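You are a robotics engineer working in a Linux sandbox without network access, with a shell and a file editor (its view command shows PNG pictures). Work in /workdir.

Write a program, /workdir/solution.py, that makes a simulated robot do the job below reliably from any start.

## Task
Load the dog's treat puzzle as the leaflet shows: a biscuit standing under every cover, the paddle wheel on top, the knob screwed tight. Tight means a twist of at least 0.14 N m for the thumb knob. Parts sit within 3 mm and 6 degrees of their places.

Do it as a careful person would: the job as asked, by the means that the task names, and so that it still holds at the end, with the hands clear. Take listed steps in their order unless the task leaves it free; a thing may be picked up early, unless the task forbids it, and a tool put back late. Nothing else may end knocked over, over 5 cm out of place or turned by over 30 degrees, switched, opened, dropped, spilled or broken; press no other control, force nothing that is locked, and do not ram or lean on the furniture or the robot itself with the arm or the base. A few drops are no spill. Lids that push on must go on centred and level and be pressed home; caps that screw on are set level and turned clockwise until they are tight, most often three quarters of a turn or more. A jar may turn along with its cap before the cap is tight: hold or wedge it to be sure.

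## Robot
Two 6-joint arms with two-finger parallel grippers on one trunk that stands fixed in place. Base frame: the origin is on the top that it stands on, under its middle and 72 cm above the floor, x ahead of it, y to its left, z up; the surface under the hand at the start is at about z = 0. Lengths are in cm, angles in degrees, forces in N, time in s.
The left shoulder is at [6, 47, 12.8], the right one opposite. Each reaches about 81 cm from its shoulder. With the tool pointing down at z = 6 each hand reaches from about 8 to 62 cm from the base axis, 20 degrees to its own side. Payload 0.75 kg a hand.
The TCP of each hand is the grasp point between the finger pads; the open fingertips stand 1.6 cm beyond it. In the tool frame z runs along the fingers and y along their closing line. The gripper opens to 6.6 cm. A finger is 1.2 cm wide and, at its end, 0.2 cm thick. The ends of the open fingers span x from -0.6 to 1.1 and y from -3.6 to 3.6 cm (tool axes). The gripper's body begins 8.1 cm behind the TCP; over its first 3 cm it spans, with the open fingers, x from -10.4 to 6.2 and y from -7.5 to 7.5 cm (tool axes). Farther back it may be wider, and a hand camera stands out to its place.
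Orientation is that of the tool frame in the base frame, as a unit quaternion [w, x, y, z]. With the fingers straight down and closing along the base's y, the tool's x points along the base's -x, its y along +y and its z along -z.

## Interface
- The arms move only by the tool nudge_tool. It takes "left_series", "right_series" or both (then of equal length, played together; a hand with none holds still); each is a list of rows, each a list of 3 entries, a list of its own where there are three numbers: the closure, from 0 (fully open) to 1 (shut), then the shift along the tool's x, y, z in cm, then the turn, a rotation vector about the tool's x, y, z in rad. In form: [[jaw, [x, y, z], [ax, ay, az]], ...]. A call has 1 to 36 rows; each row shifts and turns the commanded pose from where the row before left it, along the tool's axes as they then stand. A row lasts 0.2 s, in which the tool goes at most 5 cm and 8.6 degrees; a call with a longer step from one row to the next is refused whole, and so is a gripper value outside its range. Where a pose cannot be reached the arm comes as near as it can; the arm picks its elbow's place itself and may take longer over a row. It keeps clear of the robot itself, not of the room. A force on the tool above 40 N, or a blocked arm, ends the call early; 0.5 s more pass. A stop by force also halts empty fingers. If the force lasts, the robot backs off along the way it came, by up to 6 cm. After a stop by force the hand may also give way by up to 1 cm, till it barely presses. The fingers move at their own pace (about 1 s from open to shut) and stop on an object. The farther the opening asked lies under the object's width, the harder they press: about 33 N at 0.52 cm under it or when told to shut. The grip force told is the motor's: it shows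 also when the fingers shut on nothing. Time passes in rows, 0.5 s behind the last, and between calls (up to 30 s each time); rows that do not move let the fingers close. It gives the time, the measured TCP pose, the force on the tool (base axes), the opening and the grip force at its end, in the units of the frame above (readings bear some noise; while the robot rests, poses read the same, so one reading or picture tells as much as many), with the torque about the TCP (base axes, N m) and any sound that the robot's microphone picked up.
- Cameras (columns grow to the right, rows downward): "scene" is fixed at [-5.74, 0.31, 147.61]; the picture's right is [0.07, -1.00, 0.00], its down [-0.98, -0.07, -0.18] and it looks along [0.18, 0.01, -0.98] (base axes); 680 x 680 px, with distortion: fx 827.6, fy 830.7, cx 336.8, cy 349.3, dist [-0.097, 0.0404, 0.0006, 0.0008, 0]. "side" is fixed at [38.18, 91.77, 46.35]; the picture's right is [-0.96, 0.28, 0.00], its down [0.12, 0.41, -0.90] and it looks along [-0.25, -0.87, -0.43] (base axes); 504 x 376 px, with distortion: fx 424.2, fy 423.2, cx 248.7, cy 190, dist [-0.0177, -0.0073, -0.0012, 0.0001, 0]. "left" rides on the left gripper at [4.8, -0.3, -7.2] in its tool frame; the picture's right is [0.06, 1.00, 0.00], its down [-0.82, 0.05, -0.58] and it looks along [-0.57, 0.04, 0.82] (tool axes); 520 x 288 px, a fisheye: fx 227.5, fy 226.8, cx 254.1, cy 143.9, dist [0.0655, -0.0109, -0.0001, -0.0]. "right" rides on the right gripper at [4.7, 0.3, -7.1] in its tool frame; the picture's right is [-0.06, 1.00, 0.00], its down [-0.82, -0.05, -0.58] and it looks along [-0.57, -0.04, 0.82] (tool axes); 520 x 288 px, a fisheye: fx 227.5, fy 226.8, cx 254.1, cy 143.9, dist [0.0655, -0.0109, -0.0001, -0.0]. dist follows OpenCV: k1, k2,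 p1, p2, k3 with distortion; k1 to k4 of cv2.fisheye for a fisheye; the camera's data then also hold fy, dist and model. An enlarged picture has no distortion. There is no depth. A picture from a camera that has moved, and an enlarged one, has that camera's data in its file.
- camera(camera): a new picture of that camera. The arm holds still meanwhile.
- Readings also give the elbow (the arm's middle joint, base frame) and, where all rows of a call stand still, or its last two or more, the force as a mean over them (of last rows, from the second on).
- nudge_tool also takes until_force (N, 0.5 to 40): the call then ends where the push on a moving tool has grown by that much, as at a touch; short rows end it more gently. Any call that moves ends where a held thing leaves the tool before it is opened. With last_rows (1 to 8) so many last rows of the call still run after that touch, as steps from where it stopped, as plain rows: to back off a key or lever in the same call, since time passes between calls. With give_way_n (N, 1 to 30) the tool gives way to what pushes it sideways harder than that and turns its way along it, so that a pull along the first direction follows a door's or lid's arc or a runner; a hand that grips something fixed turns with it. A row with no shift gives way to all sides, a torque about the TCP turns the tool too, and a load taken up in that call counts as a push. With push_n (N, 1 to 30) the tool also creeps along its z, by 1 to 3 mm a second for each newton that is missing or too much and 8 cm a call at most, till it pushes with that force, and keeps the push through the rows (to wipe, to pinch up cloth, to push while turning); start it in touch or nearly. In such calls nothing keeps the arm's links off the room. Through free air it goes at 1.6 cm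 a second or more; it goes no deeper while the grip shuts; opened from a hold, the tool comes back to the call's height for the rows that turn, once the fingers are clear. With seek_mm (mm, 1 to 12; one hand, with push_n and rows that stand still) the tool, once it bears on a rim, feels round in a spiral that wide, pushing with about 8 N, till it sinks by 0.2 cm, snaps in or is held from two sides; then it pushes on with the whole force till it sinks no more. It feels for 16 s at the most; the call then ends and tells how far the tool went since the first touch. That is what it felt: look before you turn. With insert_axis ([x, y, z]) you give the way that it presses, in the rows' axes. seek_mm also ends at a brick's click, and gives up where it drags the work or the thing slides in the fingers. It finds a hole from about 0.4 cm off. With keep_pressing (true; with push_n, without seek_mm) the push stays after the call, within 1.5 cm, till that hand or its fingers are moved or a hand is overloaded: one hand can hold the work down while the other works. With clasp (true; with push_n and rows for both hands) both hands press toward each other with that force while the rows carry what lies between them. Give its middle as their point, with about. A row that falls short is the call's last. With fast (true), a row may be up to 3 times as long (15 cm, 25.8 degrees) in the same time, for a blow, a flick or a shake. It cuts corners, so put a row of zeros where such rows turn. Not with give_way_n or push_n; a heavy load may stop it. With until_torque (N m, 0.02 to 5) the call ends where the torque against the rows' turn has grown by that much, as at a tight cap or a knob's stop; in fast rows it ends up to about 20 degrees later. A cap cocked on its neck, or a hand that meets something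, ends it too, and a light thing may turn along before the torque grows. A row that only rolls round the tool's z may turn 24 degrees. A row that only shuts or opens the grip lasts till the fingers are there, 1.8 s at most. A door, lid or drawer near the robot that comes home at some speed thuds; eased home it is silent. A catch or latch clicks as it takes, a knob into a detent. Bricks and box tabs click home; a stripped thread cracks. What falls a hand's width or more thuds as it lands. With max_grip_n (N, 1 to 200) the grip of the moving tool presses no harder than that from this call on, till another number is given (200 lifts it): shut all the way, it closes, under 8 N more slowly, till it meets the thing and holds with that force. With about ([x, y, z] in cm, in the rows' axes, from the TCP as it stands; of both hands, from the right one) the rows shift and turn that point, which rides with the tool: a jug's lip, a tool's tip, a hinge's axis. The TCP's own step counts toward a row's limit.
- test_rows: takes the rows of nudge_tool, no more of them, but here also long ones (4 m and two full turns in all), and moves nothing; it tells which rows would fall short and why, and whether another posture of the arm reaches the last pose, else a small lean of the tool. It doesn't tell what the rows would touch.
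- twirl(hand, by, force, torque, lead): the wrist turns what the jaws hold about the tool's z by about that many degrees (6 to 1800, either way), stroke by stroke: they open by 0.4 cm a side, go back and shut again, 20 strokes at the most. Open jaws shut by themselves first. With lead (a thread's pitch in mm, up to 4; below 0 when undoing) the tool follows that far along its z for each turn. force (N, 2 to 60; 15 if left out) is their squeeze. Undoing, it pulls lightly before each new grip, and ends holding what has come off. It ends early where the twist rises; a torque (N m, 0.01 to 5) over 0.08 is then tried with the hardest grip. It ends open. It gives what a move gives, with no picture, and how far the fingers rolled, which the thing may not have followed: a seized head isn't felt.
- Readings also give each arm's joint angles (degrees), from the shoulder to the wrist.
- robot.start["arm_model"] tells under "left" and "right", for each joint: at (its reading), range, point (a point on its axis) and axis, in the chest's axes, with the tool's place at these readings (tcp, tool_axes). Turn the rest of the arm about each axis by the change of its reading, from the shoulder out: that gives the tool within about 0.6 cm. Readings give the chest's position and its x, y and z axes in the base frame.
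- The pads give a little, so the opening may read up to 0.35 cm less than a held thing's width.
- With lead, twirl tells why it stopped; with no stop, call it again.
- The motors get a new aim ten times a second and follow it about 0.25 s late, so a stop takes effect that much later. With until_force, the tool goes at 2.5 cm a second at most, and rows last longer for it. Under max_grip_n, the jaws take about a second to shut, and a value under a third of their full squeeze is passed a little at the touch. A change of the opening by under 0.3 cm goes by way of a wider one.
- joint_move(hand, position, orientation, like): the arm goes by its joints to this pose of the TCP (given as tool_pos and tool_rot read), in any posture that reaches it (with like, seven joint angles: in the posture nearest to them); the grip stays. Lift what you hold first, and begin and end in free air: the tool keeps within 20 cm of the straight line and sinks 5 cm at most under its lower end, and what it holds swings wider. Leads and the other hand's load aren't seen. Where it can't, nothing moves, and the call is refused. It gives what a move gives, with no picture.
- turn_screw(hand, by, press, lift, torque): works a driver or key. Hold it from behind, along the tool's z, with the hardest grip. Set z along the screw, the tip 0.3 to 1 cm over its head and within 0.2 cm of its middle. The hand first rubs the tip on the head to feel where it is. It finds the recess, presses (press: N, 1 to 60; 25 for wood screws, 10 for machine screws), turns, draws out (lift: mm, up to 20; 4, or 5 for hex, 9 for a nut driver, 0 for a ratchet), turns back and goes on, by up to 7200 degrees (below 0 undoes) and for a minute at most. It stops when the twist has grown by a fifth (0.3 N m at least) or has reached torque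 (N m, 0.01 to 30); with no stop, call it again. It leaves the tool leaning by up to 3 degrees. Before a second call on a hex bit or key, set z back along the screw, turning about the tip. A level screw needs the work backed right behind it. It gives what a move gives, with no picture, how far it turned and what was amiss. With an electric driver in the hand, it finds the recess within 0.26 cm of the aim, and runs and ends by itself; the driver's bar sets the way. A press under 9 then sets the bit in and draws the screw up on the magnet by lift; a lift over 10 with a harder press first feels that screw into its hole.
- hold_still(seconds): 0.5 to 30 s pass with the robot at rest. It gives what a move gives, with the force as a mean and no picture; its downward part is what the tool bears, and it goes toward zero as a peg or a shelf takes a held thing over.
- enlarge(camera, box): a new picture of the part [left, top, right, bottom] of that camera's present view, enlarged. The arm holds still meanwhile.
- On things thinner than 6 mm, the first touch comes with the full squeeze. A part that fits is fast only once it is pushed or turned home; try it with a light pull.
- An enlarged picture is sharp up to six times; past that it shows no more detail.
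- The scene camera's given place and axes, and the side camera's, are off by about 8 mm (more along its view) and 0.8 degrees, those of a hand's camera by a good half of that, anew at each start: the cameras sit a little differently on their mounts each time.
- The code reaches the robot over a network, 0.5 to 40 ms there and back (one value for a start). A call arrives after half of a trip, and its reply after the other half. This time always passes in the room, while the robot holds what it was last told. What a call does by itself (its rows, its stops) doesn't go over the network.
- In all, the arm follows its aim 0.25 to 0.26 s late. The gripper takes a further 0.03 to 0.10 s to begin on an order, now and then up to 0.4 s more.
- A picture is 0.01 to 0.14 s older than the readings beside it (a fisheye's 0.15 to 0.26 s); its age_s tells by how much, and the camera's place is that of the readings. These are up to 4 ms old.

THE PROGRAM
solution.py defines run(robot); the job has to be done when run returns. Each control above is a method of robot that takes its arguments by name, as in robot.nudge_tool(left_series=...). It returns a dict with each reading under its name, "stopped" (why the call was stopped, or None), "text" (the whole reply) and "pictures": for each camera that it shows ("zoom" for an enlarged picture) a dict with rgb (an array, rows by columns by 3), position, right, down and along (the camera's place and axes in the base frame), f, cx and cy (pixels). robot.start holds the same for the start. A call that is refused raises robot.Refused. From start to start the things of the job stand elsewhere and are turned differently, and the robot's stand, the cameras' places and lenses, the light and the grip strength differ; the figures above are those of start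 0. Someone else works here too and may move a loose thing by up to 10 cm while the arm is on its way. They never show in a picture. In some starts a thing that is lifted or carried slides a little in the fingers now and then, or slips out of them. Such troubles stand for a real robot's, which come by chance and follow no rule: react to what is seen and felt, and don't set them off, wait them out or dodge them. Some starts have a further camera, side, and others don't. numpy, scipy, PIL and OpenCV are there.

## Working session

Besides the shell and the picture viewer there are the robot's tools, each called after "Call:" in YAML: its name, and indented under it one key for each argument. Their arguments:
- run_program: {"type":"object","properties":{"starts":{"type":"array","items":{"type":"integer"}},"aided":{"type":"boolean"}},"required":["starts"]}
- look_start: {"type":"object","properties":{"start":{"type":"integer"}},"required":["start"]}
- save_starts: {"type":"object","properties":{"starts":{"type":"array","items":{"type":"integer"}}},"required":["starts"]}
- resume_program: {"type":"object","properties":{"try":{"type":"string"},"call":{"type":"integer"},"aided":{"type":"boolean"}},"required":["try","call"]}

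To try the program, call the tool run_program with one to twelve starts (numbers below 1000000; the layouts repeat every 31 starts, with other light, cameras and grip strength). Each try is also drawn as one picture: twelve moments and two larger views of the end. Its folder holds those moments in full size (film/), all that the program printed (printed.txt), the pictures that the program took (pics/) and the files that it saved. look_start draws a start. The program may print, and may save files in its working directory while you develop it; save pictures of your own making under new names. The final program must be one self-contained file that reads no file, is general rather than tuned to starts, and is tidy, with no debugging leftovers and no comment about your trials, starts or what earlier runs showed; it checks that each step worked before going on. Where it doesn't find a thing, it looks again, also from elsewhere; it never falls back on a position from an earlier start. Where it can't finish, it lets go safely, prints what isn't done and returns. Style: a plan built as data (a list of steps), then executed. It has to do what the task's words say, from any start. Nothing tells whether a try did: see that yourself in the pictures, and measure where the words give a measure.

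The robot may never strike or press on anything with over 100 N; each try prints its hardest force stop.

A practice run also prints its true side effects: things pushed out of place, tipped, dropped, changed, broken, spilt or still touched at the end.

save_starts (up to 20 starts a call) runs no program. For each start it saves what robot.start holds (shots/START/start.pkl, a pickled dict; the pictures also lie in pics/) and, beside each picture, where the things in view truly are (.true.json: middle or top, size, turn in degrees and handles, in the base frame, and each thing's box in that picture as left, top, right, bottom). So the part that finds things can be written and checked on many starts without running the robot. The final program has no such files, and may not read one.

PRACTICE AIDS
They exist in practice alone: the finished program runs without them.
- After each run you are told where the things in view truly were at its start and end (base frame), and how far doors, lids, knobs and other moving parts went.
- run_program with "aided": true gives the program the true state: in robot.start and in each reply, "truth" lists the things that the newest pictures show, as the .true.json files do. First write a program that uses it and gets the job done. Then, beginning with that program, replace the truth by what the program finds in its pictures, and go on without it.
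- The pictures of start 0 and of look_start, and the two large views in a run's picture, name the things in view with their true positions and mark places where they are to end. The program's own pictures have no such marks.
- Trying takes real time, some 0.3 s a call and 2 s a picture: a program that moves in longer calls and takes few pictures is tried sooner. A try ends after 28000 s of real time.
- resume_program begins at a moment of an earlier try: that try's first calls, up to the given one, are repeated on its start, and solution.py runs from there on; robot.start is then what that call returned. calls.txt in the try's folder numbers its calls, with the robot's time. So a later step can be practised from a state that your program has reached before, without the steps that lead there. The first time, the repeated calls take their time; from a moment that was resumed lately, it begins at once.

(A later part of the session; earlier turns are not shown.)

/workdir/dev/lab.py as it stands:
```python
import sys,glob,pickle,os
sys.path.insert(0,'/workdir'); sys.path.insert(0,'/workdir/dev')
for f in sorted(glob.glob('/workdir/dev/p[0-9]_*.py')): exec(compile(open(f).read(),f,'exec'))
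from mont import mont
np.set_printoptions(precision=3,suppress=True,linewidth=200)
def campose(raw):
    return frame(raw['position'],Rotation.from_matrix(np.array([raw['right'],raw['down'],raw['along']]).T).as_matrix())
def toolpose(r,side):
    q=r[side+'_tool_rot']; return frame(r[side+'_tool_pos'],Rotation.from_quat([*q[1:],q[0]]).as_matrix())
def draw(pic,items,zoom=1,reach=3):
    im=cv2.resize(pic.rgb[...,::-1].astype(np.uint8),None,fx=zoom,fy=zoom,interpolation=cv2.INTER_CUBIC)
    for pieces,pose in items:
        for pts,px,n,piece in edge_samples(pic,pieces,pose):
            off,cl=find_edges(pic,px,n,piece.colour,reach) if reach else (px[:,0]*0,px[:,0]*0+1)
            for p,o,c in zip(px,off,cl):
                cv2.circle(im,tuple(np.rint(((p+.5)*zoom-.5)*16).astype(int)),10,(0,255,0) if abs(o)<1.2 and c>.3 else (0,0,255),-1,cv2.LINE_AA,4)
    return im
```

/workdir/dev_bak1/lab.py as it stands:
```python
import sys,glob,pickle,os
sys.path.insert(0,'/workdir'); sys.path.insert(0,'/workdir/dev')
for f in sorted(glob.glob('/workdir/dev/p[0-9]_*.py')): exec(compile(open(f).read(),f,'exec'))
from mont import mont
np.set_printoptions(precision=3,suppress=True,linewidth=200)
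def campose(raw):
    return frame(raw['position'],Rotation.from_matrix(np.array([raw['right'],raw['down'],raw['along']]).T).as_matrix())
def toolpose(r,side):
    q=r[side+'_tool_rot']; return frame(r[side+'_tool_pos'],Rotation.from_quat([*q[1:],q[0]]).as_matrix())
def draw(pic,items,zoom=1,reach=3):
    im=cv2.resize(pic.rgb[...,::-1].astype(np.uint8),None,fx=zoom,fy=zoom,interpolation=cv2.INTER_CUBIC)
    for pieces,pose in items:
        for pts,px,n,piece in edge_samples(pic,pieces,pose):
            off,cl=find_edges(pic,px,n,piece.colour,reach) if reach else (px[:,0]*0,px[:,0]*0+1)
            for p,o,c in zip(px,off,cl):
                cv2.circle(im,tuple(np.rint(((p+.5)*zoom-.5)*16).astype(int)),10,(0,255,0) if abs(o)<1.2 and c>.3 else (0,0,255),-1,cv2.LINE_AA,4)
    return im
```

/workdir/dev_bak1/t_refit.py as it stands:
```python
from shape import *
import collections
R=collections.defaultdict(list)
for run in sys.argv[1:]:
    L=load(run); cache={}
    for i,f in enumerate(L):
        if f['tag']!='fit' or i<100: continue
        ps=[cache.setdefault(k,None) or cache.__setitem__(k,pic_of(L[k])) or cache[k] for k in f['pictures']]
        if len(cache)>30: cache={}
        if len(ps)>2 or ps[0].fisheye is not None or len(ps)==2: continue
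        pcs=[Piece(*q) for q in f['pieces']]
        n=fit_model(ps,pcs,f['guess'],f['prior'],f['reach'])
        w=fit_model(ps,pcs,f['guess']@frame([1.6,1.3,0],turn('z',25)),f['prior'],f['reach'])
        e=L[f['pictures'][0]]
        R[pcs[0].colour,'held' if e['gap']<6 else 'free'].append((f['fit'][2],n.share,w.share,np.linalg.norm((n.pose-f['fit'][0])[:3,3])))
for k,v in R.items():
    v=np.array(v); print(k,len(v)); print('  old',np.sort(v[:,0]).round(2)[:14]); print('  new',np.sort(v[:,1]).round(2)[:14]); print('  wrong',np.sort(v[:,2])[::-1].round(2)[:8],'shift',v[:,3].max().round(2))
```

```bash
cd /workdir; cat dev/p5_arm.py dev/p7_plan.py
```

```text
# ---------------------------------------------------------------- one arm with its gripper and camera

FULL_GAP = 6.6
# Joint offsets (degrees), shift of the base (cm), shift (cm) and lean (degrees) of the tool.
ERROR_MEAN = np.array([0, 0, 0, 0, 0, 0, 0, 0, -0.2, 0, 0, 0, 0, 0])
ERROR_SPREAD = np.array([2, 2, 2, 2, 2, 2, 0.6, 0.4, 0.4, 0.12, 0.12, 0.12, 0.4, 0.4])
# A retreat by so many degrees takes each joint through the play that its friction leaves.
RUN_UP = np.array([1.1, 3.4, 2.4, 1.3, 1.3, 1.3])
SHORT = "out of reach"


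class Trouble(Exception):
    """A step did not go as planned."""


def camera_pose(raw):
    axes = np.array([raw["right"], raw["down"], raw["along"]], float).T
    return frame(raw["position"], Rotation.from_matrix(axes).as_matrix())


class Arm:
    """Poses are true ones; joint angles are those that the motors read."""

    def __init__(self, robot, side):
        start = robot.start
        self.robot, self.side = robot, side
        self.sign = 1 if side == "left" else -1
        self.shoulder = frame(np.add(start["chest position"], start["arm_model"][side]["point"][1]))
        self.adjust(ERROR_MEAN)
        self.read(start)
        self.aim = self.joints
        self.lead = np.zeros((2, 6))
        self.jaw = 0.0
        self.still = True
        self.held = self.grip = None
        self.shunned = []
        self.wood = WOOD
        self.given_mount = self.mount = inverse(self.shoulder @ chain(self.joints)) @ camera_pose(start["pictures"][side])
        self.lens = Picture(start["pictures"][side])

    def adjust(self, errors):
        self.errors = errors
        self.base = shifted(self.shoulder, errors[6:9])
        self.flange = frame(errors[9:12], spin(np.radians([errors[12], errors[13], 0])))

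    def tool(self, joints=None):
        return self.base @ chain((self.joints if joints is None else joints) + self.errors[:6]) @ self.flange

    def joints_for(self, poses, **options):
        return unchain(inverse(self.base) @ poses @ inverse(self.flange), **options) - self.errors[:6]

    def read(self, reply):
        w, x, y, z = reply[self.side + "_tool_rot"]
        pose = frame(reply[self.side + "_tool_pos"], Rotation.from_quat([x, y, z, w]).as_matrix())
        self.joints = unchain(inverse(self.shoulder) @ pose)
        self.gap = reply[self.side + "_finger_gap"]
        self.reply = reply

    def rows(self, path):
        poses = chain(np.vstack([self.aim, path]))
        steps = [twist_to(here, there) for here, there in zip(poses, poses[1:])]
        return [[self.jaw, step[:3].tolist(), step[3:].tolist()] for step in steps]

    def paced(self, waypoints, pace):
        """Joint angles along the waypoints, one for each row, with about pace cm between them."""
        corners = np.vstack([self.aim, waypoints])
        fine = np.vstack([np.linspace(a, b, 12, endpoint=False) for a, b in zip(corners, corners[1:])] + [corners[-1]])
        poses = chain(fine)
        shift = np.linalg.norm(np.diff(poses[:, :3, 3], axis=0), axis=1)
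        swing = np.linalg.norm(np.diff(poses[:, :3, :3], axis=0), axis=(1, 2)) / np.sqrt(2)
        way = np.r_[0, np.cumsum(np.maximum(shift / pace, swing / 0.135) + 1e-9)]
        marks = np.linspace(0, way[-1], int(way[-1]) + 2)[1:]
        return np.array([np.interp(marks, way, column) for column in fine.T]).T

    def can_follow(self, waypoints):
        try:
            reply = self.robot.test_rows(**{self.side + "_series": self.rows(waypoints)})
        except self.robot.Refused:
            return False
        return "would fall short" not in reply["text"]

    def play(self, path, **options):
        """Follow joint angles row by row; tells why the motion was cut short, if it was."""
        path, self.still = np.asarray(path), False
        for first in range(0, len(path), 36):
            part = path[first:first + 36]
            try:
                self.read(self.robot.nudge_tool(**{self.side + "_series": self.rows(part)}, **options))
            except self.robot.Refused as refusal:
                return str(refusal)
            LOG(self, "play", aim=part[-1], options=options)  #DEV
            stopped = self.reply["stopped"] or (SHORT if "out of reach" in self.reply["text"] else None)
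            if stopped:
                self.aim = self.joints
                return stopped
            self.aim = part[-1]
        return None

    def move(self, waypoints, pace=4.0):
        """A move through free air."""
        stopped = self.play(self.paced(waypoints, pace))
        if stopped == SHORT and np.abs(self.joints - waypoints[-1]).max() < 20:
            stopped = self.play(self.paced(waypoints[-1:], pace))
        if stopped:
            raise Trouble(f"the {self.side} arm's move was cut short ({stopped})")
        self.aim = np.clip(self.aim, self.joints - RUN_UP, self.joints + RUN_UP)

    def set_gap(self, gap, **options):
        self.jaw = float(np.clip(1 - gap / FULL_GAP, 0, 1))
        self.play([self.aim], **options)

    def descent(self, pose, depths):
        """Joint angles that take the fingertips straight down from a pose.

        The shoulder has the most play, so it never turns back: the other joints make up for that."""
        path = self.joints_for(np.array([shifted(pose, -depth * UP) for depth in np.r_[0, depths]]))
        tips = self.tool(path[0] + np.vstack([np.zeros(6), 0.01 * np.eye(6)])) @ frame(2.5 * UP)
        jacobian = np.array([twist_to(tips[0], tip) * [1, 1, 1, 3, 3, 3] for tip in tips[1:]]).T
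        makeup = np.linalg.lstsq(np.delete(jacobian, 1, 1), -jacobian[:, 1], rcond=None)[0]
        return (path + np.outer(np.maximum.accumulate(path[:, 1]) - path[:, 1], np.insert(makeup, 1, 1)))[1:]

    def settle(self, pose, point, tolerance, tries=8):
        """Bring a point of the tool over its place, with each joint moving as it will in a descent.

        Friction then holds the same lag on the way down. Tells the remaining sideways error."""
        goal = self.joints_for(pose)
        sense = np.where(self.descent(pose, [1.0])[0] - goal < -0.03, -1, 1)
        sense[1:3] = 1
        which = (sense > 0).astype(int), np.arange(6)
        self.lead[1, 1:3] = (self.aim - self.joints)[1:3]
        for attempt in range(tries):
            end = goal + self.lead[which]
            back = end - sense * RUN_UP
            stopped = self.play(np.vstack([self.paced([back], 3.0), np.linspace(back, end, 5)]))
            if stopped:
                raise Trouble(f"the {self.side} arm's move was cut short ({stopped})")
            self.lead[which] = np.clip(self.lead[which] + (goal - self.joints) * (0.5 if attempt else 0.9), -4, 4)
            miss = apply(self.tool(), point) - apply(pose, point)
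            LOG(self, "settle", miss=miss)  #DEV
            if np.hypot(*miss[:2]) < tolerance * (1 + 0.12 * attempt) and abs(miss[2]) < 0.3:
                break
        return np.hypot(*miss[:2])

    def lower(self, height, first=2.5):
        """Go straight down to a height, stage by stage while nothing is in the way; tells how far above it the tool stays."""
        start, lead = self.tool(), (self.aim - self.joints) * [0.3, 1, 1, 1, 1, 1]
        total, done = start[2, 3] - height, 0.0
        for depth in np.r_[np.arange(first, total - 0.3, 2.0), total]:
            stopped = self.play(self.descent(start, np.linspace(done, depth, int(abs(depth - done) / 0.4) + 2)[1:]) + lead)
            if stopped or self.tool()[2, 3] - (start[2, 3] - depth) > 0.6:
                break
            done = depth
        return self.tool()[2, 3] - height

    def lift(self, rise):
        """Go straight up; shoulder and elbow are led through their play at once, so that the hand does not swerve."""
        start, lead = self.tool(), self.aim - self.joints
        poses = np.array([shifted(start, step * UP) for step in np.linspace(0, rise, int(rise / 0.7) + 2)[1:]])
        path = self.joints_for(poses, reach=60.4)
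        self.play(path + lead - (path[0] < self.joints) * [0, 0.9, 1.0, 0, 0, 0])

    def roll(self, degrees):
        """Turn the tool about its own axis, clockwise as seen from behind; tells the twist that the wrist then bears."""
        steps = np.linspace(0, degrees, int(abs(degrees) / 6.1) + 2)[1:]
        stopped = self.play(self.aim + np.outer(steps, np.eye(6)[5]))
        if stopped:
            raise Trouble(f"the {self.side} wrist's turn was cut short ({stopped})")
        return -np.dot(self.reply[self.side + "_moment"], chain(self.joints)[:3, 2])

    def look(self, target=None, size=None):
        """A picture from the hand; with a target and its size in cm, an enlarged one.

        Pictures are older than the readings beside them, so the arm first comes to rest."""
        if not self.still:
            self.read(self.robot.hold_still(seconds=0.5))
            self.still = True
        if target is None:
            reply = self.robot.camera(camera=self.side)
        else:
            point = apply(inverse(self.tool() @ self.mount), target)
            half = int(np.clip(0.5 * size * self.lens.focal[0] / np.linalg.norm(point), 50, self.lens.size[1] // 2))
            middle = np.clip(self.lens.pixels(point), half, self.lens.size - half).astype(int)
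            reply = self.robot.enlarge(camera=self.side, box=np.r_[middle - half, middle + half].tolist())
        raw = next(iter(reply["pictures"].values()))
        picture = Picture(raw, self.wood)
        picture.joints = unchain(inverse(self.shoulder) @ camera_pose(raw) @ inverse(self.given_mount))
        picture.camera = self.tool(picture.joints) @ self.mount
        for corners in both_fingers(FINGER, self.gap) + both_fingers(FINGER_ROOT, self.gap):
            picture.paint(picture.blocked, apply(inverse(self.mount), corners), 0.08)
        LOG(self, "look", raw=raw, picture=picture, truth=reply.get("truth"))  #DEV
        return picture

    def fit_fingers(self):
        """Where the camera sees the open fingers, in the tool's axes as the robot gives them."""
        picture = self.look(apply(self.tool(), [0.4, 0, 0.3]), 8.8)
        picture.camera = self.given_mount
        rays = picture.rays(np.dstack(np.meshgrid(*map(np.arange, picture.size)))) @ self.given_mount[:3, :3].T
        picture.blocked[:] = (-rays[..., 0] > 0.85 * rays[..., 2]) | (np.abs(rays[..., 1]) > 0.66 * rays[..., 2])
        fingers = both_fingers(FINGER_END, self.gap)
        fits = [fit_model([picture], [Piece(corners, colour) for corners in fingers], frame(depth * self.given_mount[:3, 2]), belief(0.5, 0.4), 1.0)
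                for colour in ("glossy", "dark") for depth in (0, 1, -1)]
        return max(fits, key=lambda fit: fit.share)

# ---------------------------------------------------------------- choosing grips and ways

PAD = np.array([0.4, 0.0, 1.0])
TRAVEL_HEIGHT = 15.0
CLEARANCE = 0.7
# The hand keeps before the leaflets, which lean back, and off the wall on the right.
FRONT, FRONT_SLOPE, RIGHT_WALL = 47.0, 0.3, -57.5
GRIPPER_BODY = np.array([(x, y, z) for x in (-2.5, 0, 2.5) for y in np.linspace(-7.5, 7.5, 7) for z in (-7.5, -11)]
                        + [(x, y, -15) for x in (-7, 0, 3) for y in (-3, 3)]
                        + [(x, y, z) for x, z in ((-5, -8.1), (-7.7, -8.1), (-10.4, -8.1), (-10.4, -11), (4.5, -7.3), (6.5, -6), (7.8, -8))
                           for y in (-2.4, 0, 2.4)])
FINGER_POINTS = np.array([(x, y, z) for z, low, high, thick in ((1.5, -0.15, 0.95, 0.15), (0.3, -0.5, 1.15, 0.6), (-1, -0.9, 1.4, 1.2),
                                                                (-2.3, -1.3, 1.6, 1.8), (-3.7, -2, 2.1, 3.4), (-5.5, -2, 2.1, 3.6))
                          for x in (low, high) for y in (0.1, thick)])
TILTS = (0, 8, -8, 16, -16, 24, -24, 32, -32, 40, -40, 45, -45, 50, -50, 58, -58)


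def grip_of(kind, tilt):
    """A part's pose in the tool's axes, with the tool leaning by tilt about the fingers' closing line."""
    axes = (turn("y", -tilt) @ DOWN).T
    return frame(PAD * [kind is not KNOB, 1, 1] - axes[:, 2] * kind.pinch, axes @ turn("z", 90))


def end_for_end(kind, pose):
    return pose @ frame(UP * kind.height, DOWN)


def likenesses(kind, pose):
    """The pose of a part at every turn that offers the fingers the same hold."""
    poses = pose @ frames(np.zeros(3), turns("z", np.arange(0, 360, {0: 15, 120: 60}.get(kind.period, kind.period))))
    return np.vstack([poses, end_for_end(kind, poses)]) if kind in (BISCUIT, HUB) and tilt_of(pose) > 45 else poses


def tool_poses(kind, pose, grip):
    """Every pose of the tool at which it holds a part so, the part being at this pose."""
    return likenesses(kind, pose) @ inverse(grip)


def beyond(values, limit, scale):
    return (np.maximum(values - limit, 0) / scale) ** 2


def posture_cost(arm, joints):
    """How ill the arm's postures suit: near a joint's end, stretched out, at the trunk, or with the elbow at the wall."""
    waist, shoulder, elbow, roll, pitch, _ = np.moveaxis(joints, -1, 0)
    waist, shoulder = np.radians(waist), np.radians(shoulder)
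    corner = arm.shoulder[1, 3] + np.sin(waist) * (32.5 * np.sin(shoulder) - 2 * np.cos(shoulder)) - 3.5 * np.abs(np.cos(waist))
    wrist = UPPER_ARM * np.sin(shoulder + np.radians(CROOK)) + FOREARM * np.sin(shoulder + np.radians(elbow))
    trunk = np.array(TRUNK) - arm.shoulder[:2, 3]
    ahead, beside = trunk[0] * np.cos(waist) + trunk[1] * np.sin(waist), trunk[0] * np.sin(waist) - trunk[1] * np.cos(waist)
    cost = (beyond(-elbow, -55, 20) + beyond(elbow, 152, 3) + beyond(-pitch, -35, 15) + beyond(np.abs(roll), 30, 40) + beyond(pitch, 112, 12)
            + beyond(-corner, -RIGHT_WALL - 4, 1.0) + beyond(-np.hypot(beside, np.maximum(ahead - wrist, 0)), -10, 1.0))
    return np.where(np.all((joints > JOINT_RANGE[0]) & (joints < JOINT_RANGE[1]), -1), cost, np.inf)


def crowding(poses, gap, cylinders):
    """How close the gripper comes to the table, the room and the things that stand about."""
    shape = np.vstack(both_fingers(FINGER_POINTS, gap) + [GRIPPER_BODY])
    margin = np.where(shape[:, 2] > -3, 0.4, 1.3)
    x, y, z = np.moveaxis(poses[:, :3, :3] @ shape.T + poses[:, :3, 3:], 1, 0)
    front = np.maximum(FRONT, poses[:, 0, 3:] + 2.5)
    cost = (2 * beyond(0.75 * margin - z, 0, 0.6 * margin).max(1) + beyond(x - FRONT_SLOPE * z, front - 2, 1.5).max(1)
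            + beyond(-y, -RIGHT_WALL - 2.5, 1.0).max(1))
    for cx, cy, radius, height in cylinders:
        near = np.hypot(poses[:, 0, 3] - cx, poses[:, 1, 3] - cy) < radius + 16
        clearance = np.maximum(np.hypot(x[near] - cx, y[near] - cy) - radius, z[near] - height)
        cost[near] += 2 * beyond(margin - clearance, 0, margin).max(1)
    return cost


def pose_cost(arm, poses, gap, cylinders):
    """The cost of working at each of these tool poses, coming down on it from above."""
    higher = poses.copy()
    higher[:, 2, 3] += 3.5
    joints = arm.joints_for(poses)
    cost = np.maximum(posture_cost(arm, joints), posture_cost(arm, arm.joints_for(higher))) + (joints[:, 5] / 300) ** 2
    cost[(np.abs(poses[:, 2, 1]) > 0.12) | (poses[:, 2, 2] > -0.45)] = np.inf
    for shunned in arm.shunned:
        cost += 30 * np.exp(-np.sum((joints - shunned) ** 2, 1) / 12 ** 2)
    possible = cost < 50
    cost[possible] += crowding(poses[possible], gap, cylinders)
    # The camera should look down on the work.
    steepness = -(poses[:, :3, :3] @ arm.mount[:3, 2])[:, 2]
    return cost + beyond(-steepness, -0.8, 0.6)


def best_pose(arm, kind, pose, grip, cylinders):
    poses = tool_poses(kind, pose, grip)
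    cost = pose_cost(arm, poses, kind.width + 2 * CLEARANCE, cylinders)
    return cost.min(), poses[np.argmin(cost)]


def grip_costs(arms, kind, pose, cylinders):
    """The least cost, for each arm and tilt, of holding a part that is at this pose."""
    poses = np.array([tool_poses(kind, pose, grip_of(kind, tilt)) for tilt in TILTS])
    return np.array([pose_cost(arm, poses.reshape(-1, 4, 4), kind.width + 2 * CLEARANCE, cylinders).reshape(len(TILTS), -1).min(1)
                     for arm in arms]) + 0.5 * ((np.array(TILTS) - 4) / 40) ** 2


def overhead(arm, pose, height=TRAVEL_HEIGHT):
    """Joint angles for the tool over a pose at some height, or as near to that as the arm and the wall allow."""
    raised = shifted(pose, UP * max(0, height - pose[2, 3]))
    outward = unit((raised[:3, 3] - HAND * raised[:3, 2] - arm.shoulder[:3, 3]) * [1, 1, 0])
    steps = np.arange(0, 14, 0.5)
    joints = arm.joints_for(np.array([shifted(raised, step * outward) for step in steps]), reach=59.8)
    joints = np.clip(joints, JOINT_RANGE[0] + 0.1, JOINT_RANGE[1] - 0.1)
    return joints[np.argmin(posture_cost(arm, joints) + 0.4 * steps)]


def nearest(poses, pose):
    return poses[np.argmin(np.linalg.norm((poses - pose)[:, :3, :3], axis=(1, 2)))]


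def route(arm, pose):
    """Waypoints from where the tool is to a pose: up, across above everything, and down.

    Shoulder and elbow arrive from above, where friction keeps them from sagging."""
    here, goal = arm.tool(), arm.joints_for(pose, reach=60.4)
    before = np.maximum(goal - RUN_UP * [0, 1, 1, 0, 0, 0], JOINT_RANGE[0])
    if np.linalg.norm((pose - here)[:2, 3]) < 3.5 and np.linalg.norm(twist_to(here, pose)[3:]) < 0.2:
        return [before, goal]
    first, last = overhead(arm, here), overhead(arm, pose)
    across = [overhead(arm, arm.tool(joints)) for joints in np.linspace(first, last, 7)[1:-1]]
    low = [arm.joints_for(shifted(end, UP * np.clip(TRAVEL_HEIGHT - end[2, 3], 0, 3.5)), reach=60.4) for end in (here, pose)]
    low[1][1:3] = np.minimum(low[1], before)[1:3]
    return [*np.clip([low[0], first, *across, last, low[1]], JOINT_RANGE[0], JOINT_RANGE[1] - 1), goal]
```

```bash
cd /workdir; cat dev/p6_find.py; cat dev/t_refit.py; cat dev/tl.py; cat dev/ed.py; ls runs
```

```text
# ---------------------------------------------------------------- finding things

CELL = 0.4
TABLE = np.dstack(np.meshgrid(np.arange(-4, 56, CELL), np.arange(-56, 56, CELL), [0.0], indexing="ij"))
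LYING = turn("y", 90)
TRUNK = (-1, 0)
# Upright cylinders (x, y, radius, height): the robot's own trunk and the feet of its arms.
ROBOT_BODY = [(0, 0, 5.5, 5), (*TRUNK, 3.5, 80), (6, 47, 10.5, 8.7), (6, -47, 10.5, 8.7), (6, 47, 6, 18), (6, -47, 6, 18)]


class Thing:
    """A part of the puzzle and where it was last seen; if it fills a place, also its seat: its pose on the board."""

    def __init__(self, kind, pose):
        self.kind, self.pose = kind, pose
        self.place = self.seat = None

    def middle(self):
        return apply(self.pose, UP * self.kind.height / 2)

    def cylinders(self):
        """Upright cylinders (x, y, radius, height) that cover it."""
        kind, pose = self.kind, self.pose
        if tilt_of(pose) > 45:
            return [(x, y, kind.radius, z + kind.radius) for x, y, z in apply(pose, np.outer([0.25, 0.75], UP * kind.height))]
        blades = [turn("z", angle) @ [reach, 0, 0.5] for angle in (90, 210, 330) for reach in (3.2, 5, 6.7, 8.4) if kind is WHEEL]
        return [(*pose[:2, 3], kind.radius, pose[2, 3] + kind.height)] + [(*apply(pose, b)[:2], 1.3, apply(pose, b)[2]) for b in blades]


def seen_at(picture, points):
    """The colours at points of the room, and which of them are in view."""
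    local = apply(inverse(picture.camera), points)
    pixels = picture.pixels(local)
    return picture.colours(pixels), picture.free(pixels) & (local[..., 2] > 1)


def nearest_views(pictures, point):
    """The few pictures that show a point from nearest by."""
    showing_it = [picture for picture in pictures if seen_at(picture, point[None])[1][0]]
    return sorted(showing_it, key=lambda picture: np.linalg.norm(picture.camera[:3, 3] - point))[:4]


def disc(inner, outer):
    """A filter for the mean over a ring of table cells."""
    count = int(outer / CELL) + 1
    radius = np.hypot(*np.mgrid[-count:count + 1, -count:count + 1]) * CELL
    inside = (radius >= inner) & (radius <= outer)
    return inside / inside.sum()


def mean_over(cells, inner, outer):
    return cv2.filter2D(cells.astype(float), -1, disc(inner, outer), borderType=cv2.BORDER_CONSTANT)


def wood_of(pictures):
    """The table's colour as a camera shows it."""
    samples = []
    for picture in pictures:
        rgb, shown = seen_at(picture, TABLE[20:120:3, 20:-20:3])
        a, b, light = picture.tones(rgb)
        samples.append(np.stack([a, b, light], -1)[shown & (np.abs(a) < 0.3) & (np.abs(b) < 0.3)] + picture.wood)
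    return np.median(np.vstack(samples), axis=0)


def bare_table(pictures):
    """Which table cells have been seen to be plain wood."""
    votes = np.zeros(TABLE.shape[:2])
    for picture in pictures:
        rgb, shown = seen_at(picture, TABLE)
        a, b, _ = picture.tones(rgb)
        steep = unit(picture.camera[:3, 3] - TABLE)[..., 2] > 0.55
        votes += shown * steep * np.where((np.abs(a + b) < 0.15) & (a - b > -0.15) & (a - b < 0.3), 1, -0.7)
    return votes > 0


def find_board(picture, pieces=BOARD):
    """The board's pose in a picture that shows a good part of it, with nothing known beforehand."""
    rgb, shown = seen_at(picture, TABLE + DECK * UP)
    teal = (2 * picture.likeness("teal", rgb) - 1) * shown
    score = mean_over(teal, 0, BOARD_RADIUS - 0.4) - 0.4 * mean_over(teal, BOARD_RADIUS + 0.6, BOARD_RADIUS + 3.5)
    score *= TABLE[..., 0] < 48
    if score.max() < 0.45:
        return Fit(np.eye(4), 0, 0.0, None)
    middle = TABLE[np.unravel_index(np.argmax(score), score.shape)]
    rims = np.vstack([ring(8, 1.3, SPIGOT_TOP) + well for well in WELLS])
    guesses = [frame(middle + [x, y, 0], turn("z", yaw)) for yaw in range(0, 60, 3) for x in (-1, 0, 1) for y in (-1, 0, 1)]
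    rgb, shown = seen_at(picture, np.array([apply(guess, rims) for guess in guesses]))
    guess = guesses[np.argmax(np.sum(picture.likeness("cream", rgb) * shown, 1))]
    fits = [fit_model([picture], pieces, guess @ frame(axes=turn("z", yaw)), belief(2, 4), 1.2) for yaw in (0, 60, 120)]
    return max(fits, key=lambda fit: fit.share)


def calibrate(arms, views):
    """Fit the arms' errors to views (arm, picture, fit) of the board; gives its pose and each view's misfit."""
    clearest = max((fit for _, _, fit in views), key=lambda fit: fit.seen * fit.share ** 4).pose
    sights = []
    for arm, picture, fit in views:
        flip = frame(axes=turn("z", 180 * round(wrap(yaw_of(fit.pose) - yaw_of(clearest)) / 180)))
        covariance = 2 * np.linalg.inv(fit.information) + np.linalg.inv(belief(0.04, 0.1))
        sights.append((arm, picture.joints, inverse(picture.camera) @ fit.pose, flip, np.linalg.cholesky(np.linalg.inv(covariance)).T))

    def misfits(values):
        for arm, errors in zip(arms, values[3:].reshape(2, -1)):
            arm.adjust(ERROR_MEAN + ERROR_SPREAD * errors)
        board = frame([values[0], values[1], 0], turn("z", values[2]))
        return board, np.array([weight @ twist_to(seen, inverse(arm.tool(joints) @ arm.mount) @ board @ flip)
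                                for arm, joints, seen, flip, weight in sights])

    values = np.r_[clearest[:2, 3], yaw_of(clearest), np.zeros(2 * len(ERROR_MEAN))]
    for scale in (30, 3):
        values = least_squares(lambda v: np.r_[misfits(v)[1].ravel(), v[3:]], values, loss="cauchy", f_scale=scale, max_nfev=15).x
    board, errors = misfits(values)
    return board, np.sqrt(np.mean(errors ** 2, 1))


def postures(kind, foot):
    """The ways in which a part may rest with its middle over a point: lists of poses at all turns."""
    yaws = np.arange(0, kind.period or 1, 5)
    ways = [[frame(foot, turn("z", yaw)) for yaw in yaws]]
    if kind in (BISCUIT, HUB):
        lying = frame([-kind.height / 2, 0, kind.width / 2], LYING)
        ways.append([frame(foot, turn("z", yaw)) @ lying for yaw in range(0, 180, 10)])
    return ways


def fit_resting(pictures, kind, guess, reach):
    """A part's pose on the table or on something low."""
    slack = 0.5 if kind is BISCUIT else 0.25
    turning = 15 if kind.period or tilt_of(guess) > 45 else 0.1
    return fit_model(pictures, kind.pieces, guess, belief([1, 1, slack], [0.3, 0.3, turning], guess[:3, :3]), reach)


def patches(picture, kind, level, radius):
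    """How much each table cell, raised to a level, looks like the middle of such a part, and which cells are in view."""
    rgb, shown = seen_at(picture, TABLE + level * UP)
    like = picture.likeness(kind.colour, rgb) * shown
    if kind is not HUB:
        return mean_over(like, 0, radius) - mean_over(like, radius + 1, radius + 2), shown
    # The table's sheen is as pale as the hub in the shade, so the hub is told by being paler than what is round it.
    sheen = cv2.medianBlur((255 * like).astype(np.uint8), 25) / 255
    like = ramp(like - np.minimum(sheen, 0.25), 0.04, 0.2)
    return mean_over(like, 0.5, radius) - 1.5 * mean_over(like, radius + 0.6, radius + 2), shown


def sightings(pictures, kind, ground, allowed, wanted):
    """Fits of a kind of part wherever the pictures show a patch of its colour in the allowed cells, the best first."""
    level = ground + {HUB: HUB.height, WHEEL: 0.6}.get(kind, kind.height / 2)
    radius = kind.width / 2 + (kind is WHEEL)
    scores, weights = [], []
    for picture in pictures:
        score, shown = patches(picture, kind, level, radius)
        steepness = unit(picture.camera[:3, 3] - TABLE - level * UP)[..., 2]
        scores.append(score)
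        weights.append(ramp(steepness, 0.4, 0.9) ** 2 * (mean_over(shown, 0, radius + 0.4) > 0.9))
    weights = np.array(weights)
    score = allowed * np.sum(scores * weights, 0) / (weights.sum(0) + 0.2)
    inner = np.vstack([0.9 * piece.corners[::3] + 0.1 * piece.corners.mean(0) for piece in kind.pieces])
    fits = []
    for _ in range(wanted + 12):
        cell = np.unravel_index(np.argmax(score), score.shape)
        if score[cell] < 0.15:
            break
        order = np.argsort(-weights[:, cell[0], cell[1]])
        views = [pictures[i] for i in order[:3] if weights[i][cell] > 0.15 * weights[order[0]][cell]]
        tries = []
        for poses in postures(kind, TABLE[cell] + ground * UP):
            points = np.array([apply(pose, inner) for pose in poses])
            fill = 0
            for view in views:
                rgb, shown = seen_at(view, points)
                fill += np.sum(view.likeness(kind.colour, rgb) * shown, 1)
            tries.append(fit_resting(views, kind, poses[np.argmax(fill)], 0.8))
        fits.append(max(tries, key=lambda fit: fit.share))
        score *= np.linalg.norm(TABLE - TABLE[cell], axis=-1) > 1.8 * radius
        if sum(fit.share > 0.7 for fit in fits) >= wanted:
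            break
    return sorted((fit for fit in fits if fit.share > 0.55 and fit.seen > 20), key=lambda fit: -fit.share)[:wanted]


def without(cells, cylinders, margin=0.0):
    for x, y, radius, _ in cylinders:
        cells = cells & (np.hypot(TABLE[..., 0] - x, TABLE[..., 1] - y) > radius + margin)
    return cells


def loose_parts(pictures, board, seated):
    """The rest of the kit, on the table or else on the board's deck; the most striking colours come first."""
    on_board = np.linalg.norm(TABLE - board[:3, 3], axis=-1) < BOARD_RADIUS
    free = without(TABLE[..., 0] < 53, ROBOT_BODY + [cylinder for thing in seated for cylinder in thing.cylinders()], 0.3)
    things = []
    for ground, area in ((0, ~on_board), (DECK, on_board)):
        for kind in (WHEEL, *COVERS.values(), KNOB, HUB, BISCUIT):
            wanted = KIT.count(kind) - sum(thing.kind is kind for thing in seated + things)
            for fit in sightings(pictures, kind, ground, free & area, wanted) if wanted else []:
                things.append(Thing(kind, fit.pose))
                LOG(None, "found", name=kind.name, fit=fit)  #DEV
                free = without(free, things[-1].cylinders(), 0.5)
    return things
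"""t_refit.py colour run...: redo logged fits of a colour"""
from shape import *
col=sys.argv[1]
for d in sorted(sum((glob.glob(f'/workdir/runs/{a}*') for a in sys.argv[2:]),[])):
    run=os.path.basename(d); L=load(run); out=[]
    for i,e in enumerate(L):
        if e['tag']=='fit' and e['pieces'][0][1]==col and len(e['pictures'])==1 and e['pictures'][0] is not None:
            p=pic_of(L[e['pictures'][0]]); f=fit_model([p],[Piece(*q) for q in e['pieces']],e['guess'],e['prior'],e['reach'])
            out.append('%.2f>%.2f(%.2f,%.0f)'%(e['fit'][2],f.share,np.linalg.norm((f.pose-e['fit'][0])[:2,3]),tilt_of(f.pose)))
    print(run,*out)
"""timeline: tl.py run [from to] ; pictures: tl.py run show i j k ..."""
from shape import *
def line(i,e,L,verbose=False):
    t=e['tag']
    if t=='choose': return f"{i} CHOOSE {e['name']} {e['side_']} cost {e['cost']:.1f} tilt {np.degrees(np.arctan2(e['grip'][0,2],-e['grip'][2,2])):.0f} at {e['pose'][:3,3].round(1)} lean {tilt_of(e['pose']):.0f} -> {e['target'][:2,3].round(1)} relay {e['relay']}"
    if t=='trouble': return f"{i} TROUBLE {e['text']}"
    if t=='inserted': return f"{i} inserted {e['name']} seen-target {(e['seen']-e['target'])[:3,3].round(2)} tilt {tilt_of(e['seen']):.1f} tool-goal {(e['tool']-e['goal'])[:3,3].round(2)} grip {e['grip'][:3,3].round(2)} t {e['reply']['t']:.0f}"
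    if t=='calibrated': return f"{i} calibrated {e['board'][:2,3].round(2)} {yaw_of(e['board']):.1f} misfit max {e['misfits'].max():.1f} n {len(e['misfits'])}"
    if t=='note': return f"{i} note "+' '.join(f'{k}={np.round(v,2) if isinstance(v,(float,np.ndarray)) else v}' for k,v in e.items() if k not in('tag','reply','tool','joints'))
    if not verbose: return
    if t=='fit':
        p,seen,share,_=e['fit']; g=e['guess']
        return f"{i}   fit {e['pieces'][0][1]} pics {e['pictures']} seen {seen} share {share:.2f} pos {p[:3,3].round(2)} moved {(p-g)[:3,3].round(2)} dyaw {wrap(yaw_of(p)-yaw_of(g)):.1f} tilt {tilt_of(p):.1f}"
    if t=='look': return f"{i}   look {e['side']} tool {e['tool'][:3,3].round(2)} gap {e['gap']}"
    if t=='settle': return f"{i}   settle {e['miss'].round(2)}"
    if t=='play' and verbose>1: r=e['reply']; s=e['side']; return f"{i}   play {s} tool {e['tool'][:3,3].round(2)} q {e['joints'].round(1)} lag {(e['aim']-e['joints']).round(1)} F {r[s+'_contact_force']} gap {e['gap']} {r['stopped'] or ''} {e['options'] or ''} t {r['t']:.0f}"
    if t=='found': return f"{i}   found {e['name']} {e['fit'][0][:3,3].round(2)} share {e['fit'][2]:.2f}"
def overlay(L,i,size=330,fits=True):
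    e=L[i]; p=pic_of(e); items=[]
    for f in L[i:i+8]:
        if fits and f['tag']=='fit' and i in f['pictures']: items.append(([Piece(*q) for q in f['pieces']],inverse(p.camera)@f['fit'][0]))
    im=draw(p,items,1 if p.fisheye is None else 2,3 if p.fisheye is None else 2)
    return cv2.resize(im,None,fx=size/im.shape[0],fy=size/im.shape[0],interpolation=cv2.INTER_AREA)
if __name__=='__main__':
    L=load(sys.argv[1])
    if len(sys.argv)>2 and sys.argv[2] in('show','raw'):
        size=int(sys.argv[3]); cols=int(sys.argv[4]); idx=list(map(int,sys.argv[5:]))
        mont([overlay(L,i,size,sys.argv[2]=='show') for i in idx],cols,labels=idx)
    else:
        a,b,v=(int(sys.argv[2]),int(sys.argv[3]),int(sys.argv[4]) if len(sys.argv)>4 else 1) if len(sys.argv)>2 else (0,len(L),0)
        for i in range(a,min(b,len(L))):
            s=line(i,L[i],L,v)
            if s: print(s)
def sub(f,old,new,n=1):
    s=open('/workdir/dev/'+f).read(); assert s.count(old)>=1,(f,old); assert n!=1 or s.count(old)==1,('many',f,old); open('/workdir/dev/'+f,'w').write(s.replace(old,new))
def between(f,a,b,new):
    s=open('/workdir/dev/'+f).read(); i=s.index(a); j=s.index(b,i) if b else len(s); open('/workdir/dev/'+f,'w').write(s[:i]+new+s[j:])
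002_start0
003_start0
004_start0
005_start0
005_start3
005_start4
005_start6
006_start0
006_start3
006_start4
006_start6
007_start0
007_start3
007_start4
008_start0
008_start14
008_start16
008_start17
008_start19
008_start2
008_start5
008_start7
009_start0
009_start1
009_start3
010_start0
010_start1
011_start0
011_start1
011_start3
011_start9
012_start3
013_start3
014_start3
015_start0
015_start1
015_start5
015_start9
016_start10
016_start2
016_start4
016_start6
016_start7
016_start8
017_start7
018_start4
019_start7
020_start11
020_start12
020_start13
020_start14
020_start15
020_start17
```

```bash
cd /workdir/dev; export OMP_NUM_THREADS=1 OPENBLAS_NUM_THREADS=1; cat shape.py | head -60; for r in 016_start4 020_start13 020_start14 020_start17 020_start12 020_start15; do echo $r; python tl.py $r | grep -E "inserted (paddle|spinner|thumb)"; done
```

```text
from lab import *
def sdist(poly,pts):
    a=poly; b=np.roll(poly,-1,0); d=b-a; L=(d*d).sum(1)+1e-12
    t=np.clip(((pts[:,None]-a)*d).sum(2)/L,0,1); v=pts[:,None]-(a+t[...,None]*d); D=np.linalg.norm(v,axis=2); k=D.argmin(1); r=np.arange(len(pts))
    return D[r,k]*np.sign(v[r,k,0]*d[k,1]-v[r,k,1]*d[k,0])
def shape_fit(make,params,free,obs,rounds=3,reach=(6,4,3),psig=None):
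    """make(params,ctx)->pieces ; obs: list of dict(pic,pose,guess,sigma,ctx)"""
    params=dict(params); p0=dict(params)
    for rnd in range(rounds):
        data=[]
        for o in obs:
            pcs=make(params,o.get('ctx')); 
            d=[]
            for pts,px,n,pc in edge_samples(o['pic'],pcs,o['pose']):
                off,cl=find_edges(o['pic'],px,n,pc.colour,reach[min(rnd,len(reach)-1)])
                k=cl>.5
                if k.any():
                    r=o['pic'].rays((px+off[:,None]*n)[k]); d.append(([i for i,q in enumerate(pcs) if q is pc][0],r[:,:2]/r[:,2:],r[:,2]**1.5*o['pic'].focal[0] if o['pic'].fisheye is not None else np.full(k.sum(),o['pic'].focal[0])))
            data.append(d)
        def res(o,d,pr,pose):
            pcs=make(pr,o.get('ctx')); out=[]
            for i,pts,f in d:
                c=outline(apply(pose,pcs[i].corners)); out.append(sdist(c[:,:2]/np.maximum(c[:,2:],.3),pts)*f)
            return np.concatenate(out) if out else np.zeros(0)
        for it in range(4):
            nf=len(free); H=np.diag([1/(psig or .3)**2]*nf); g=np.array([(p0[k]-params[k])/(psig or .3)**2 for k in free]); back=[]; allr=[]
            for o,d in zip(obs,data):
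                r=res(o,d,params,o['pose']); w=1/(1+(r/(1.0 if rnd else 2.5))**2)**2/.7**2; allr.append(r)
                A=np.array([(res(o,d,{**params,k:params[k]+1e-3},o['pose'])-r)/1e-3 for k in free]).T
                B=np.array([(res(o,d,params,twisted(o['pose'],1e-4*e))-r)/1e-4 for e in np.eye(6)]).T
                if o.get('world') is not None:
                    P,gp=o['world'](o['pose'])
                else: P=np.diag(o['sigma']**-2.); gp=P@twist_to(o['pose'],o['guess'])
                BB=np.linalg.inv(B.T@(B*w[:,None])+P); AB=A.T@(B*w[:,None]); gb=gp-B.T@(w*r)
                H+=A.T@(A*w[:,None])-AB@BB@AB.T; g+=-A.T@(w*r)-AB@BB@gb; back.append((BB,AB,gb))
            dp=np.linalg.solve(H,g)
            for k,v in zip(free,dp): params[k]+=v
            for o,(BB,AB,gb) in zip(obs,back): o['pose']=twisted(o['pose'],BB@(gb-AB.T@dp))
        r=np.concatenate(allr); sd=np.sqrt(np.diag(np.linalg.inv(H)))
        print('round',rnd,'n',len(r),'mad %.2f'%np.median(np.abs(r)),' '.join('%s=%.3f(%.3f)'%(k,params[k],s) for k,s in zip(free,sd)))
    return params
def load(run): return pickle.load(open(f'/workdir/runs/{run}/log.pkl','rb'))
def pic_of(e):
    raw=dict(e['raw']); raw['rgb']=cv2.imdecode(raw['rgb'],1); p=Picture(raw,e['wood']); p.camera=e['camera']; p.joints=e['pjoints']
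    for c in both_fingers(FINGER,e['gap'])+both_fingers(FINGER_ROOT,e['gap']): p.paint(p.blocked,apply(inverse(e['mount']),c),.08)
    return p
KINDS={k.name:k for k in KIT}; KINDS['dog biscuit']=BISCUIT
def crop(p,pieces,pose,mid,w=30,out=200,reach=2):
    c=inverse(p.camera)@pose; u=p.pixels(apply(c,mid)); z=int(np.ceil(out/2/w)); im=draw(p,[(pieces,c)],z,reach)
    return cv2.resize(cv2.getRectSubPix(im,(2*w*z,2*w*z),tuple(map(float,(u+.5)*z))),(out,out),interpolation=cv2.INTER_AREA)
016_start4
709 inserted spinner hub seen-target [-0.03  0.03  0.13] tilt 1.3 tool-goal [-0.02  0.04  0.12] grip [ 0.47 -0.02  3.21] t 580
743 inserted paddle wheel seen-target [0.04 0.08 2.37] tilt 3.4 tool-goal [0.04 0.01 2.35] grip [0.82 0.01 1.95] t 609
757 inserted paddle wheel seen-target [ 0.28 -0.32  2.49] tilt 0.5 tool-goal [ 0.26 -0.3   2.49] grip [0.84 0.01 1.95] t 618
775 inserted paddle wheel seen-target [ 0.05 -0.    2.37] tilt 1.1 tool-goal [ 0.07 -0.02  2.34] grip [0.87 0.01 1.94] t 630
802 inserted paddle wheel seen-target [0.08 0.03 0.19] tilt 1.3 tool-goal [ 0.08 -0.    0.18] grip [0.87 0.02 1.95] t 652
853 inserted thumb knob seen-target [0.33 0.28 0.17] tilt 6.1 tool-goal [0.13 0.17 0.51] grip [-0.17 -0.05  2.36] t 701
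020_start13
1588 inserted spinner hub seen-target [0.08 0.09 0.23] tilt 1.0 tool-goal [0.04 0.02 0.21] grip [ 0.74 -0.02  3.22] t 1322
1630 inserted paddle wheel seen-target [ 0.1  -0.08  2.88] tilt 2.7 tool-goal [ 0.17 -0.18  2.77] grip [0.63 0.01 1.92] t 1359
1650 inserted paddle wheel seen-target [ 0.15 -0.21  3.01] tilt 0.6 tool-goal [ 0.18 -0.23  2.95] grip [0.67 0.   1.95] t 1373
1672 inserted paddle wheel seen-target [ 0.28 -0.19  2.92] tilt 0.7 tool-goal [ 0.12 -0.18  2.87] grip [ 0.67 -0.    1.97] t 1389
1697 inserted paddle wheel seen-target [-0.03 -0.    0.45] tilt 0.3 tool-goal [ 0.12 -0.03  0.45] grip [0.66 0.01 2.01] t 1409
1735 inserted thumb knob seen-target [ 0.17 -0.02  0.5 ] tilt 0.8 tool-goal [ 0.13 -0.07  0.44] grip [0.19 0.   2.18] t 1444
020_start14
734 inserted spinner hub seen-target [ 0.07 -0.04  0.04] tilt 0.2 tool-goal [-0.01 -0.1   0.09] grip [ 0.5  -0.01  3.23] t 625
784 inserted paddle wheel seen-target [-0.06 -0.1   2.66] tilt 2.2 tool-goal [-0.04 -0.17  2.72] grip [1.15 0.   1.77] t 671
810 inserted paddle wheel seen-target [-0.01 -0.1   2.75] tilt 0.4 tool-goal [-0.03 -0.12  2.79] grip [1.16 0.   1.76] t 691
836 inserted paddle wheel seen-target [ 0.48 -0.35  2.77] tilt 1.9 tool-goal [ 0.25 -0.37  2.81] grip [1.17 0.   1.75] t 712
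853 inserted paddle wheel seen-target [-0.1   0.05  0.28] tilt 0.5 tool-goal [0.08 0.01 0.31] grip [1.17 0.   1.76] t 725
912 inserted thumb knob seen-target [ 0.02 -0.03  0.47] tilt 1.1 tool-goal [-0.01  0.05  0.5 ] grip [-0.08 -0.02  2.  ] t 782
020_start17
720 inserted spinner hub seen-target [ 0.08 -0.01  0.29] tilt 0.4 tool-goal [0.06 0.04 0.31] grip [-0.24  0.03  3.08] t 583
759 inserted paddle wheel seen-target [ 0.11 -0.16  2.92] tilt 9.1 tool-goal [ 0.21 -0.35  2.74] grip [0.93 0.02 1.92] t 617
773 inserted paddle wheel seen-target [ 0.22 -0.31  2.87] tilt 2.7 tool-goal [ 0.18 -0.34  2.85] grip [1.04 0.   1.87] t 626
882 inserted paddle wheel seen-target [-0.01  0.06  0.23] tilt 2.0 tool-goal [-0.05  0.    0.22] grip [0.76 0.02 2.21] t 734
924 inserted thumb knob seen-target [0.16 0.03 0.43] tilt 0.0 tool-goal [ 0.06 -0.04  0.42] grip [-0.2   0.    2.06] t 771
020_start12
567 inserted spinner hub seen-target [ 0.05 -0.02  0.21] tilt 0.4 tool-goal [0.07 0.08 0.22] grip [ 0.45 -0.    3.41] t 459
602 inserted paddle wheel seen-target [ 0.01 -0.21  0.47] tilt 1.2 tool-goal [-0.04 -0.08  0.45] grip [-0.18 -0.    2.14] t 493
636 inserted thumb knob seen-target [ 0.14 -0.05  0.4 ] tilt 0.5 tool-goal [0.13 0.02 0.38] grip [-0.04  0.02  2.11] t 523
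020_start15
660 inserted spinner hub seen-target [-0.02  0.03  0.11] tilt 0.2 tool-goal [ 0.02 -0.03  0.1 ] grip [-0.05 -0.01  3.01] t 547
702 inserted paddle wheel seen-target [ 0.03 -0.15  0.37] tilt 0.9 tool-goal [-0.   -0.16  0.35] grip [-0.03 -0.    2.  ] t 592
766 inserted thumb knob seen-target [-0.1   0.04  0.51] tilt 0.3 tool-goal [-0.07 -0.01  0.46] grip [-0.08 -0.    2.29] t 653
```

```bash
cd /workdir/dev; export OMP_NUM_THREADS=1 OPENBLAS_NUM_THREADS=1; cat lab.py | head -40; cat build.sh; python tl.py 020_start13 1600 1700 1 | cut -c1-170 | head -70
```

```text
import sys,glob,pickle,os
sys.path.insert(0,'/workdir'); sys.path.insert(0,'/workdir/dev')
for f in sorted(glob.glob('/workdir/dev/p[0-9]_*.py')): exec(compile(open(f).read(),f,'exec'))
from mont import mont
np.set_printoptions(precision=3,suppress=True,linewidth=200)
def campose(raw):
    return frame(raw['position'],Rotation.from_matrix(np.array([raw['right'],raw['down'],raw['along']]).T).as_matrix())
def toolpose(r,side):
    q=r[side+'_tool_rot']; return frame(r[side+'_tool_pos'],Rotation.from_quat([*q[1:],q[0]]).as_matrix())
def draw(pic,items,zoom=1,reach=3):
    im=cv2.resize(pic.rgb[...,::-1].astype(np.uint8),None,fx=zoom,fy=zoom,interpolation=cv2.INTER_CUBIC)
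    for pieces,pose in items:
        for pts,px,n,piece in edge_samples(pic,pieces,pose):
            off,cl=find_edges(pic,px,n,piece.colour,reach) if reach else (px[:,0]*0,px[:,0]*0+1)
            for p,o,c in zip(px,off,cl):
                cv2.circle(im,tuple(np.rint(((p+.5)*zoom-.5)*16).astype(int)),10,(0,255,0) if abs(o)<1.2 and c>.3 else (0,0,255),-1,cv2.LINE_AA,4)
    return im
#!/bin/bash
cd /workdir
if [ "$1" = final ]; then cat dev/p[1-9]_*.py | grep -v '#DEV' > solution.py; else cat dev/p[0-9]_*.py > solution.py; fi
python3 -m py_compile solution.py
1600   fit red pics [1599] seen 328 share 0.87 pos [36.18 20.49  0.13] moved [0.   0.11 0.11] dyaw -0.1 tilt 0.2
1602   settle [-0.03 -0.18 -0.09]
1604   settle [-0.02 -0.07  0.06]
1610   settle [-0.08  0.84 -0.05]
1612   settle [ 0.08 -0.05  0.13]
1613   look left tool [36.68 -3.84 12.08] gap 3.7
1614   look left tool [36.68 -3.84 12.08] gap 3.7
1615   fit red pics [1613] seen 305 share 0.70 pos [36.6  -3.62  9.95] moved [-0.01  0.07  0.1 ] dyaw 0.0 tilt 1.7
1616   fit teal pics [1613, 1614] seen 144 share 0.58 pos [35.77 -1.54 -0.1 ] moved [ 0.43 -0.19 -0.1 ] dyaw 0.9 tilt 0.1
1618   settle [-0.23  0.13  0.04]
1620   settle [ 0.12  0.08 -0.1 ]
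1622   settle [-0.11  0.09  0.06]
1624   settle [-0.01  0.1   0.05]
1626   settle [ 0.05 -0.03 -0.08]
1628   look left tool [36.   -1.88 10.72] gap 3.7
1629   fit red pics [1628] seen 138 share 0.51 pos [35.88 -1.64  8.68] moved [-0.08  0.13  0.14] dyaw 0.0 tilt 2.7
1630 inserted paddle wheel seen-target [ 0.1  -0.08  2.88] tilt 2.7 tool-goal [ 0.17 -0.18  2.77] grip [0.63 0.01 1.92] t 1359
1634   settle [ 0.12 -0.18  0.32]
1636   settle [-0.06  0.06 -0.16]
1637   look left tool [37.   -3.94 11.59] gap 3.7
1638   look left tool [37.   -3.94 11.59] gap 3.7
1639   fit red pics [1637] seen 291 share 0.64 pos [36.87 -3.65  9.47] moved [ 0.02 -0.02 -0.1 ] dyaw 0.0 tilt 5.0
1640   fit teal pics [1637, 1638] seen 129 share 0.55 pos [35.63 -1.43 -0.22] moved [-0.14  0.11 -0.22] dyaw 0.6 tilt 0.2
1642   settle [ 0.16 -0.06  0.14]
1644   settle [-0.07  0.01  0.01]
1646   settle [-0.05  0.02  0.01]
1648   look left tool [35.85 -1.79 10.74] gap 3.7
1649   fit red pics [1648] seen 159 share 0.58 pos [35.79 -1.67  8.68] moved [-0.04  0.06  0.06] dyaw -0.0 tilt 0.6
1650 inserted paddle wheel seen-target [ 0.15 -0.21  3.01] tilt 0.6 tool-goal [ 0.18 -0.23  2.95] grip [0.67 0.   1.95] t 1373
1654   settle [ 0.07 -0.22  0.33]
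1656   settle [-0.01  0.07  0.15]
1657   look left tool [36.9  -3.75 11.74] gap 3.7
1658   look left tool [36.9  -3.75 11.74] gap 3.7
1659   fit red pics [1657] seen 286 share 0.63 pos [36.85 -3.62  9.58] moved [ 0.03 -0.02 -0.07] dyaw 0.0 tilt 1.4
1660   fit teal pics [1657, 1658] seen 184 share 0.70 pos [35.56 -1.29 -0.12] moved [-0.08  0.15 -0.12] dyaw -1.1 tilt 0.2
1662   settle [ 0.17 -0.19  0.05]
1664   settle [ 0.02 -0.07  0.  ]
1666   settle [ 0.05  0.13 -0.1 ]
1668   settle [-0.04  0.03  0.1 ]
1670   look left tool [35.85 -1.56 10.78] gap 3.7
1671   fit red pics [1670] seen 156 share 0.56 pos [35.83 -1.49  8.71] moved [-0.03  0.03  0.05] dyaw -0.1 tilt 0.7
1672 inserted paddle wheel seen-target [ 0.28 -0.19  2.92] tilt 0.7 tool-goal [ 0.12 -0.18  2.87] grip [ 0.67 -0.    1.97] t 1389
1676   settle [ 0.31 -0.55  0.55]
1678   settle [-0.12  0.15  0.04]
1679   look left tool [36.8  -3.55 11.74] gap 3.7
1680   look left tool [36.8  -3.55 11.74] gap 3.7
1681   fit red pics [1679] seen 280 share 0.62 pos [36.76 -3.38  9.52] moved [ 0.02 -0.02 -0.06] dyaw 0.1 tilt 0.7
1682   fit teal pics [1679, 1680] seen 171 share 0.59 pos [35.47 -1.09 -0.15] moved [-0.08  0.19 -0.15] dyaw -0.4 tilt 0.1
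1684   settle [ 0.2  -0.25  0.18]
1686   settle [ 0.01 -0.11 -0.  ]
1688   settle [-0.06  0.11 -0.22]
1690   settle [ 0.08 -0.18  0.16]
1692   settle [0.01 0.05 0.04]
1695   look left tool [35.45 -1.2   8.34] gap 3.7
1696   fit red pics [1695] seen 273 share 0.66 pos [35.45 -1.1   6.2 ] moved [-0.    0.    0.02] dyaw 0.0 tilt 0.3
1697 inserted paddle wheel seen-target [-0.03 -0.    0.45] tilt 0.3 tool-goal [ 0.12 -0.03  0.45] grip [0.66 0.01 2.01] t 1409
```

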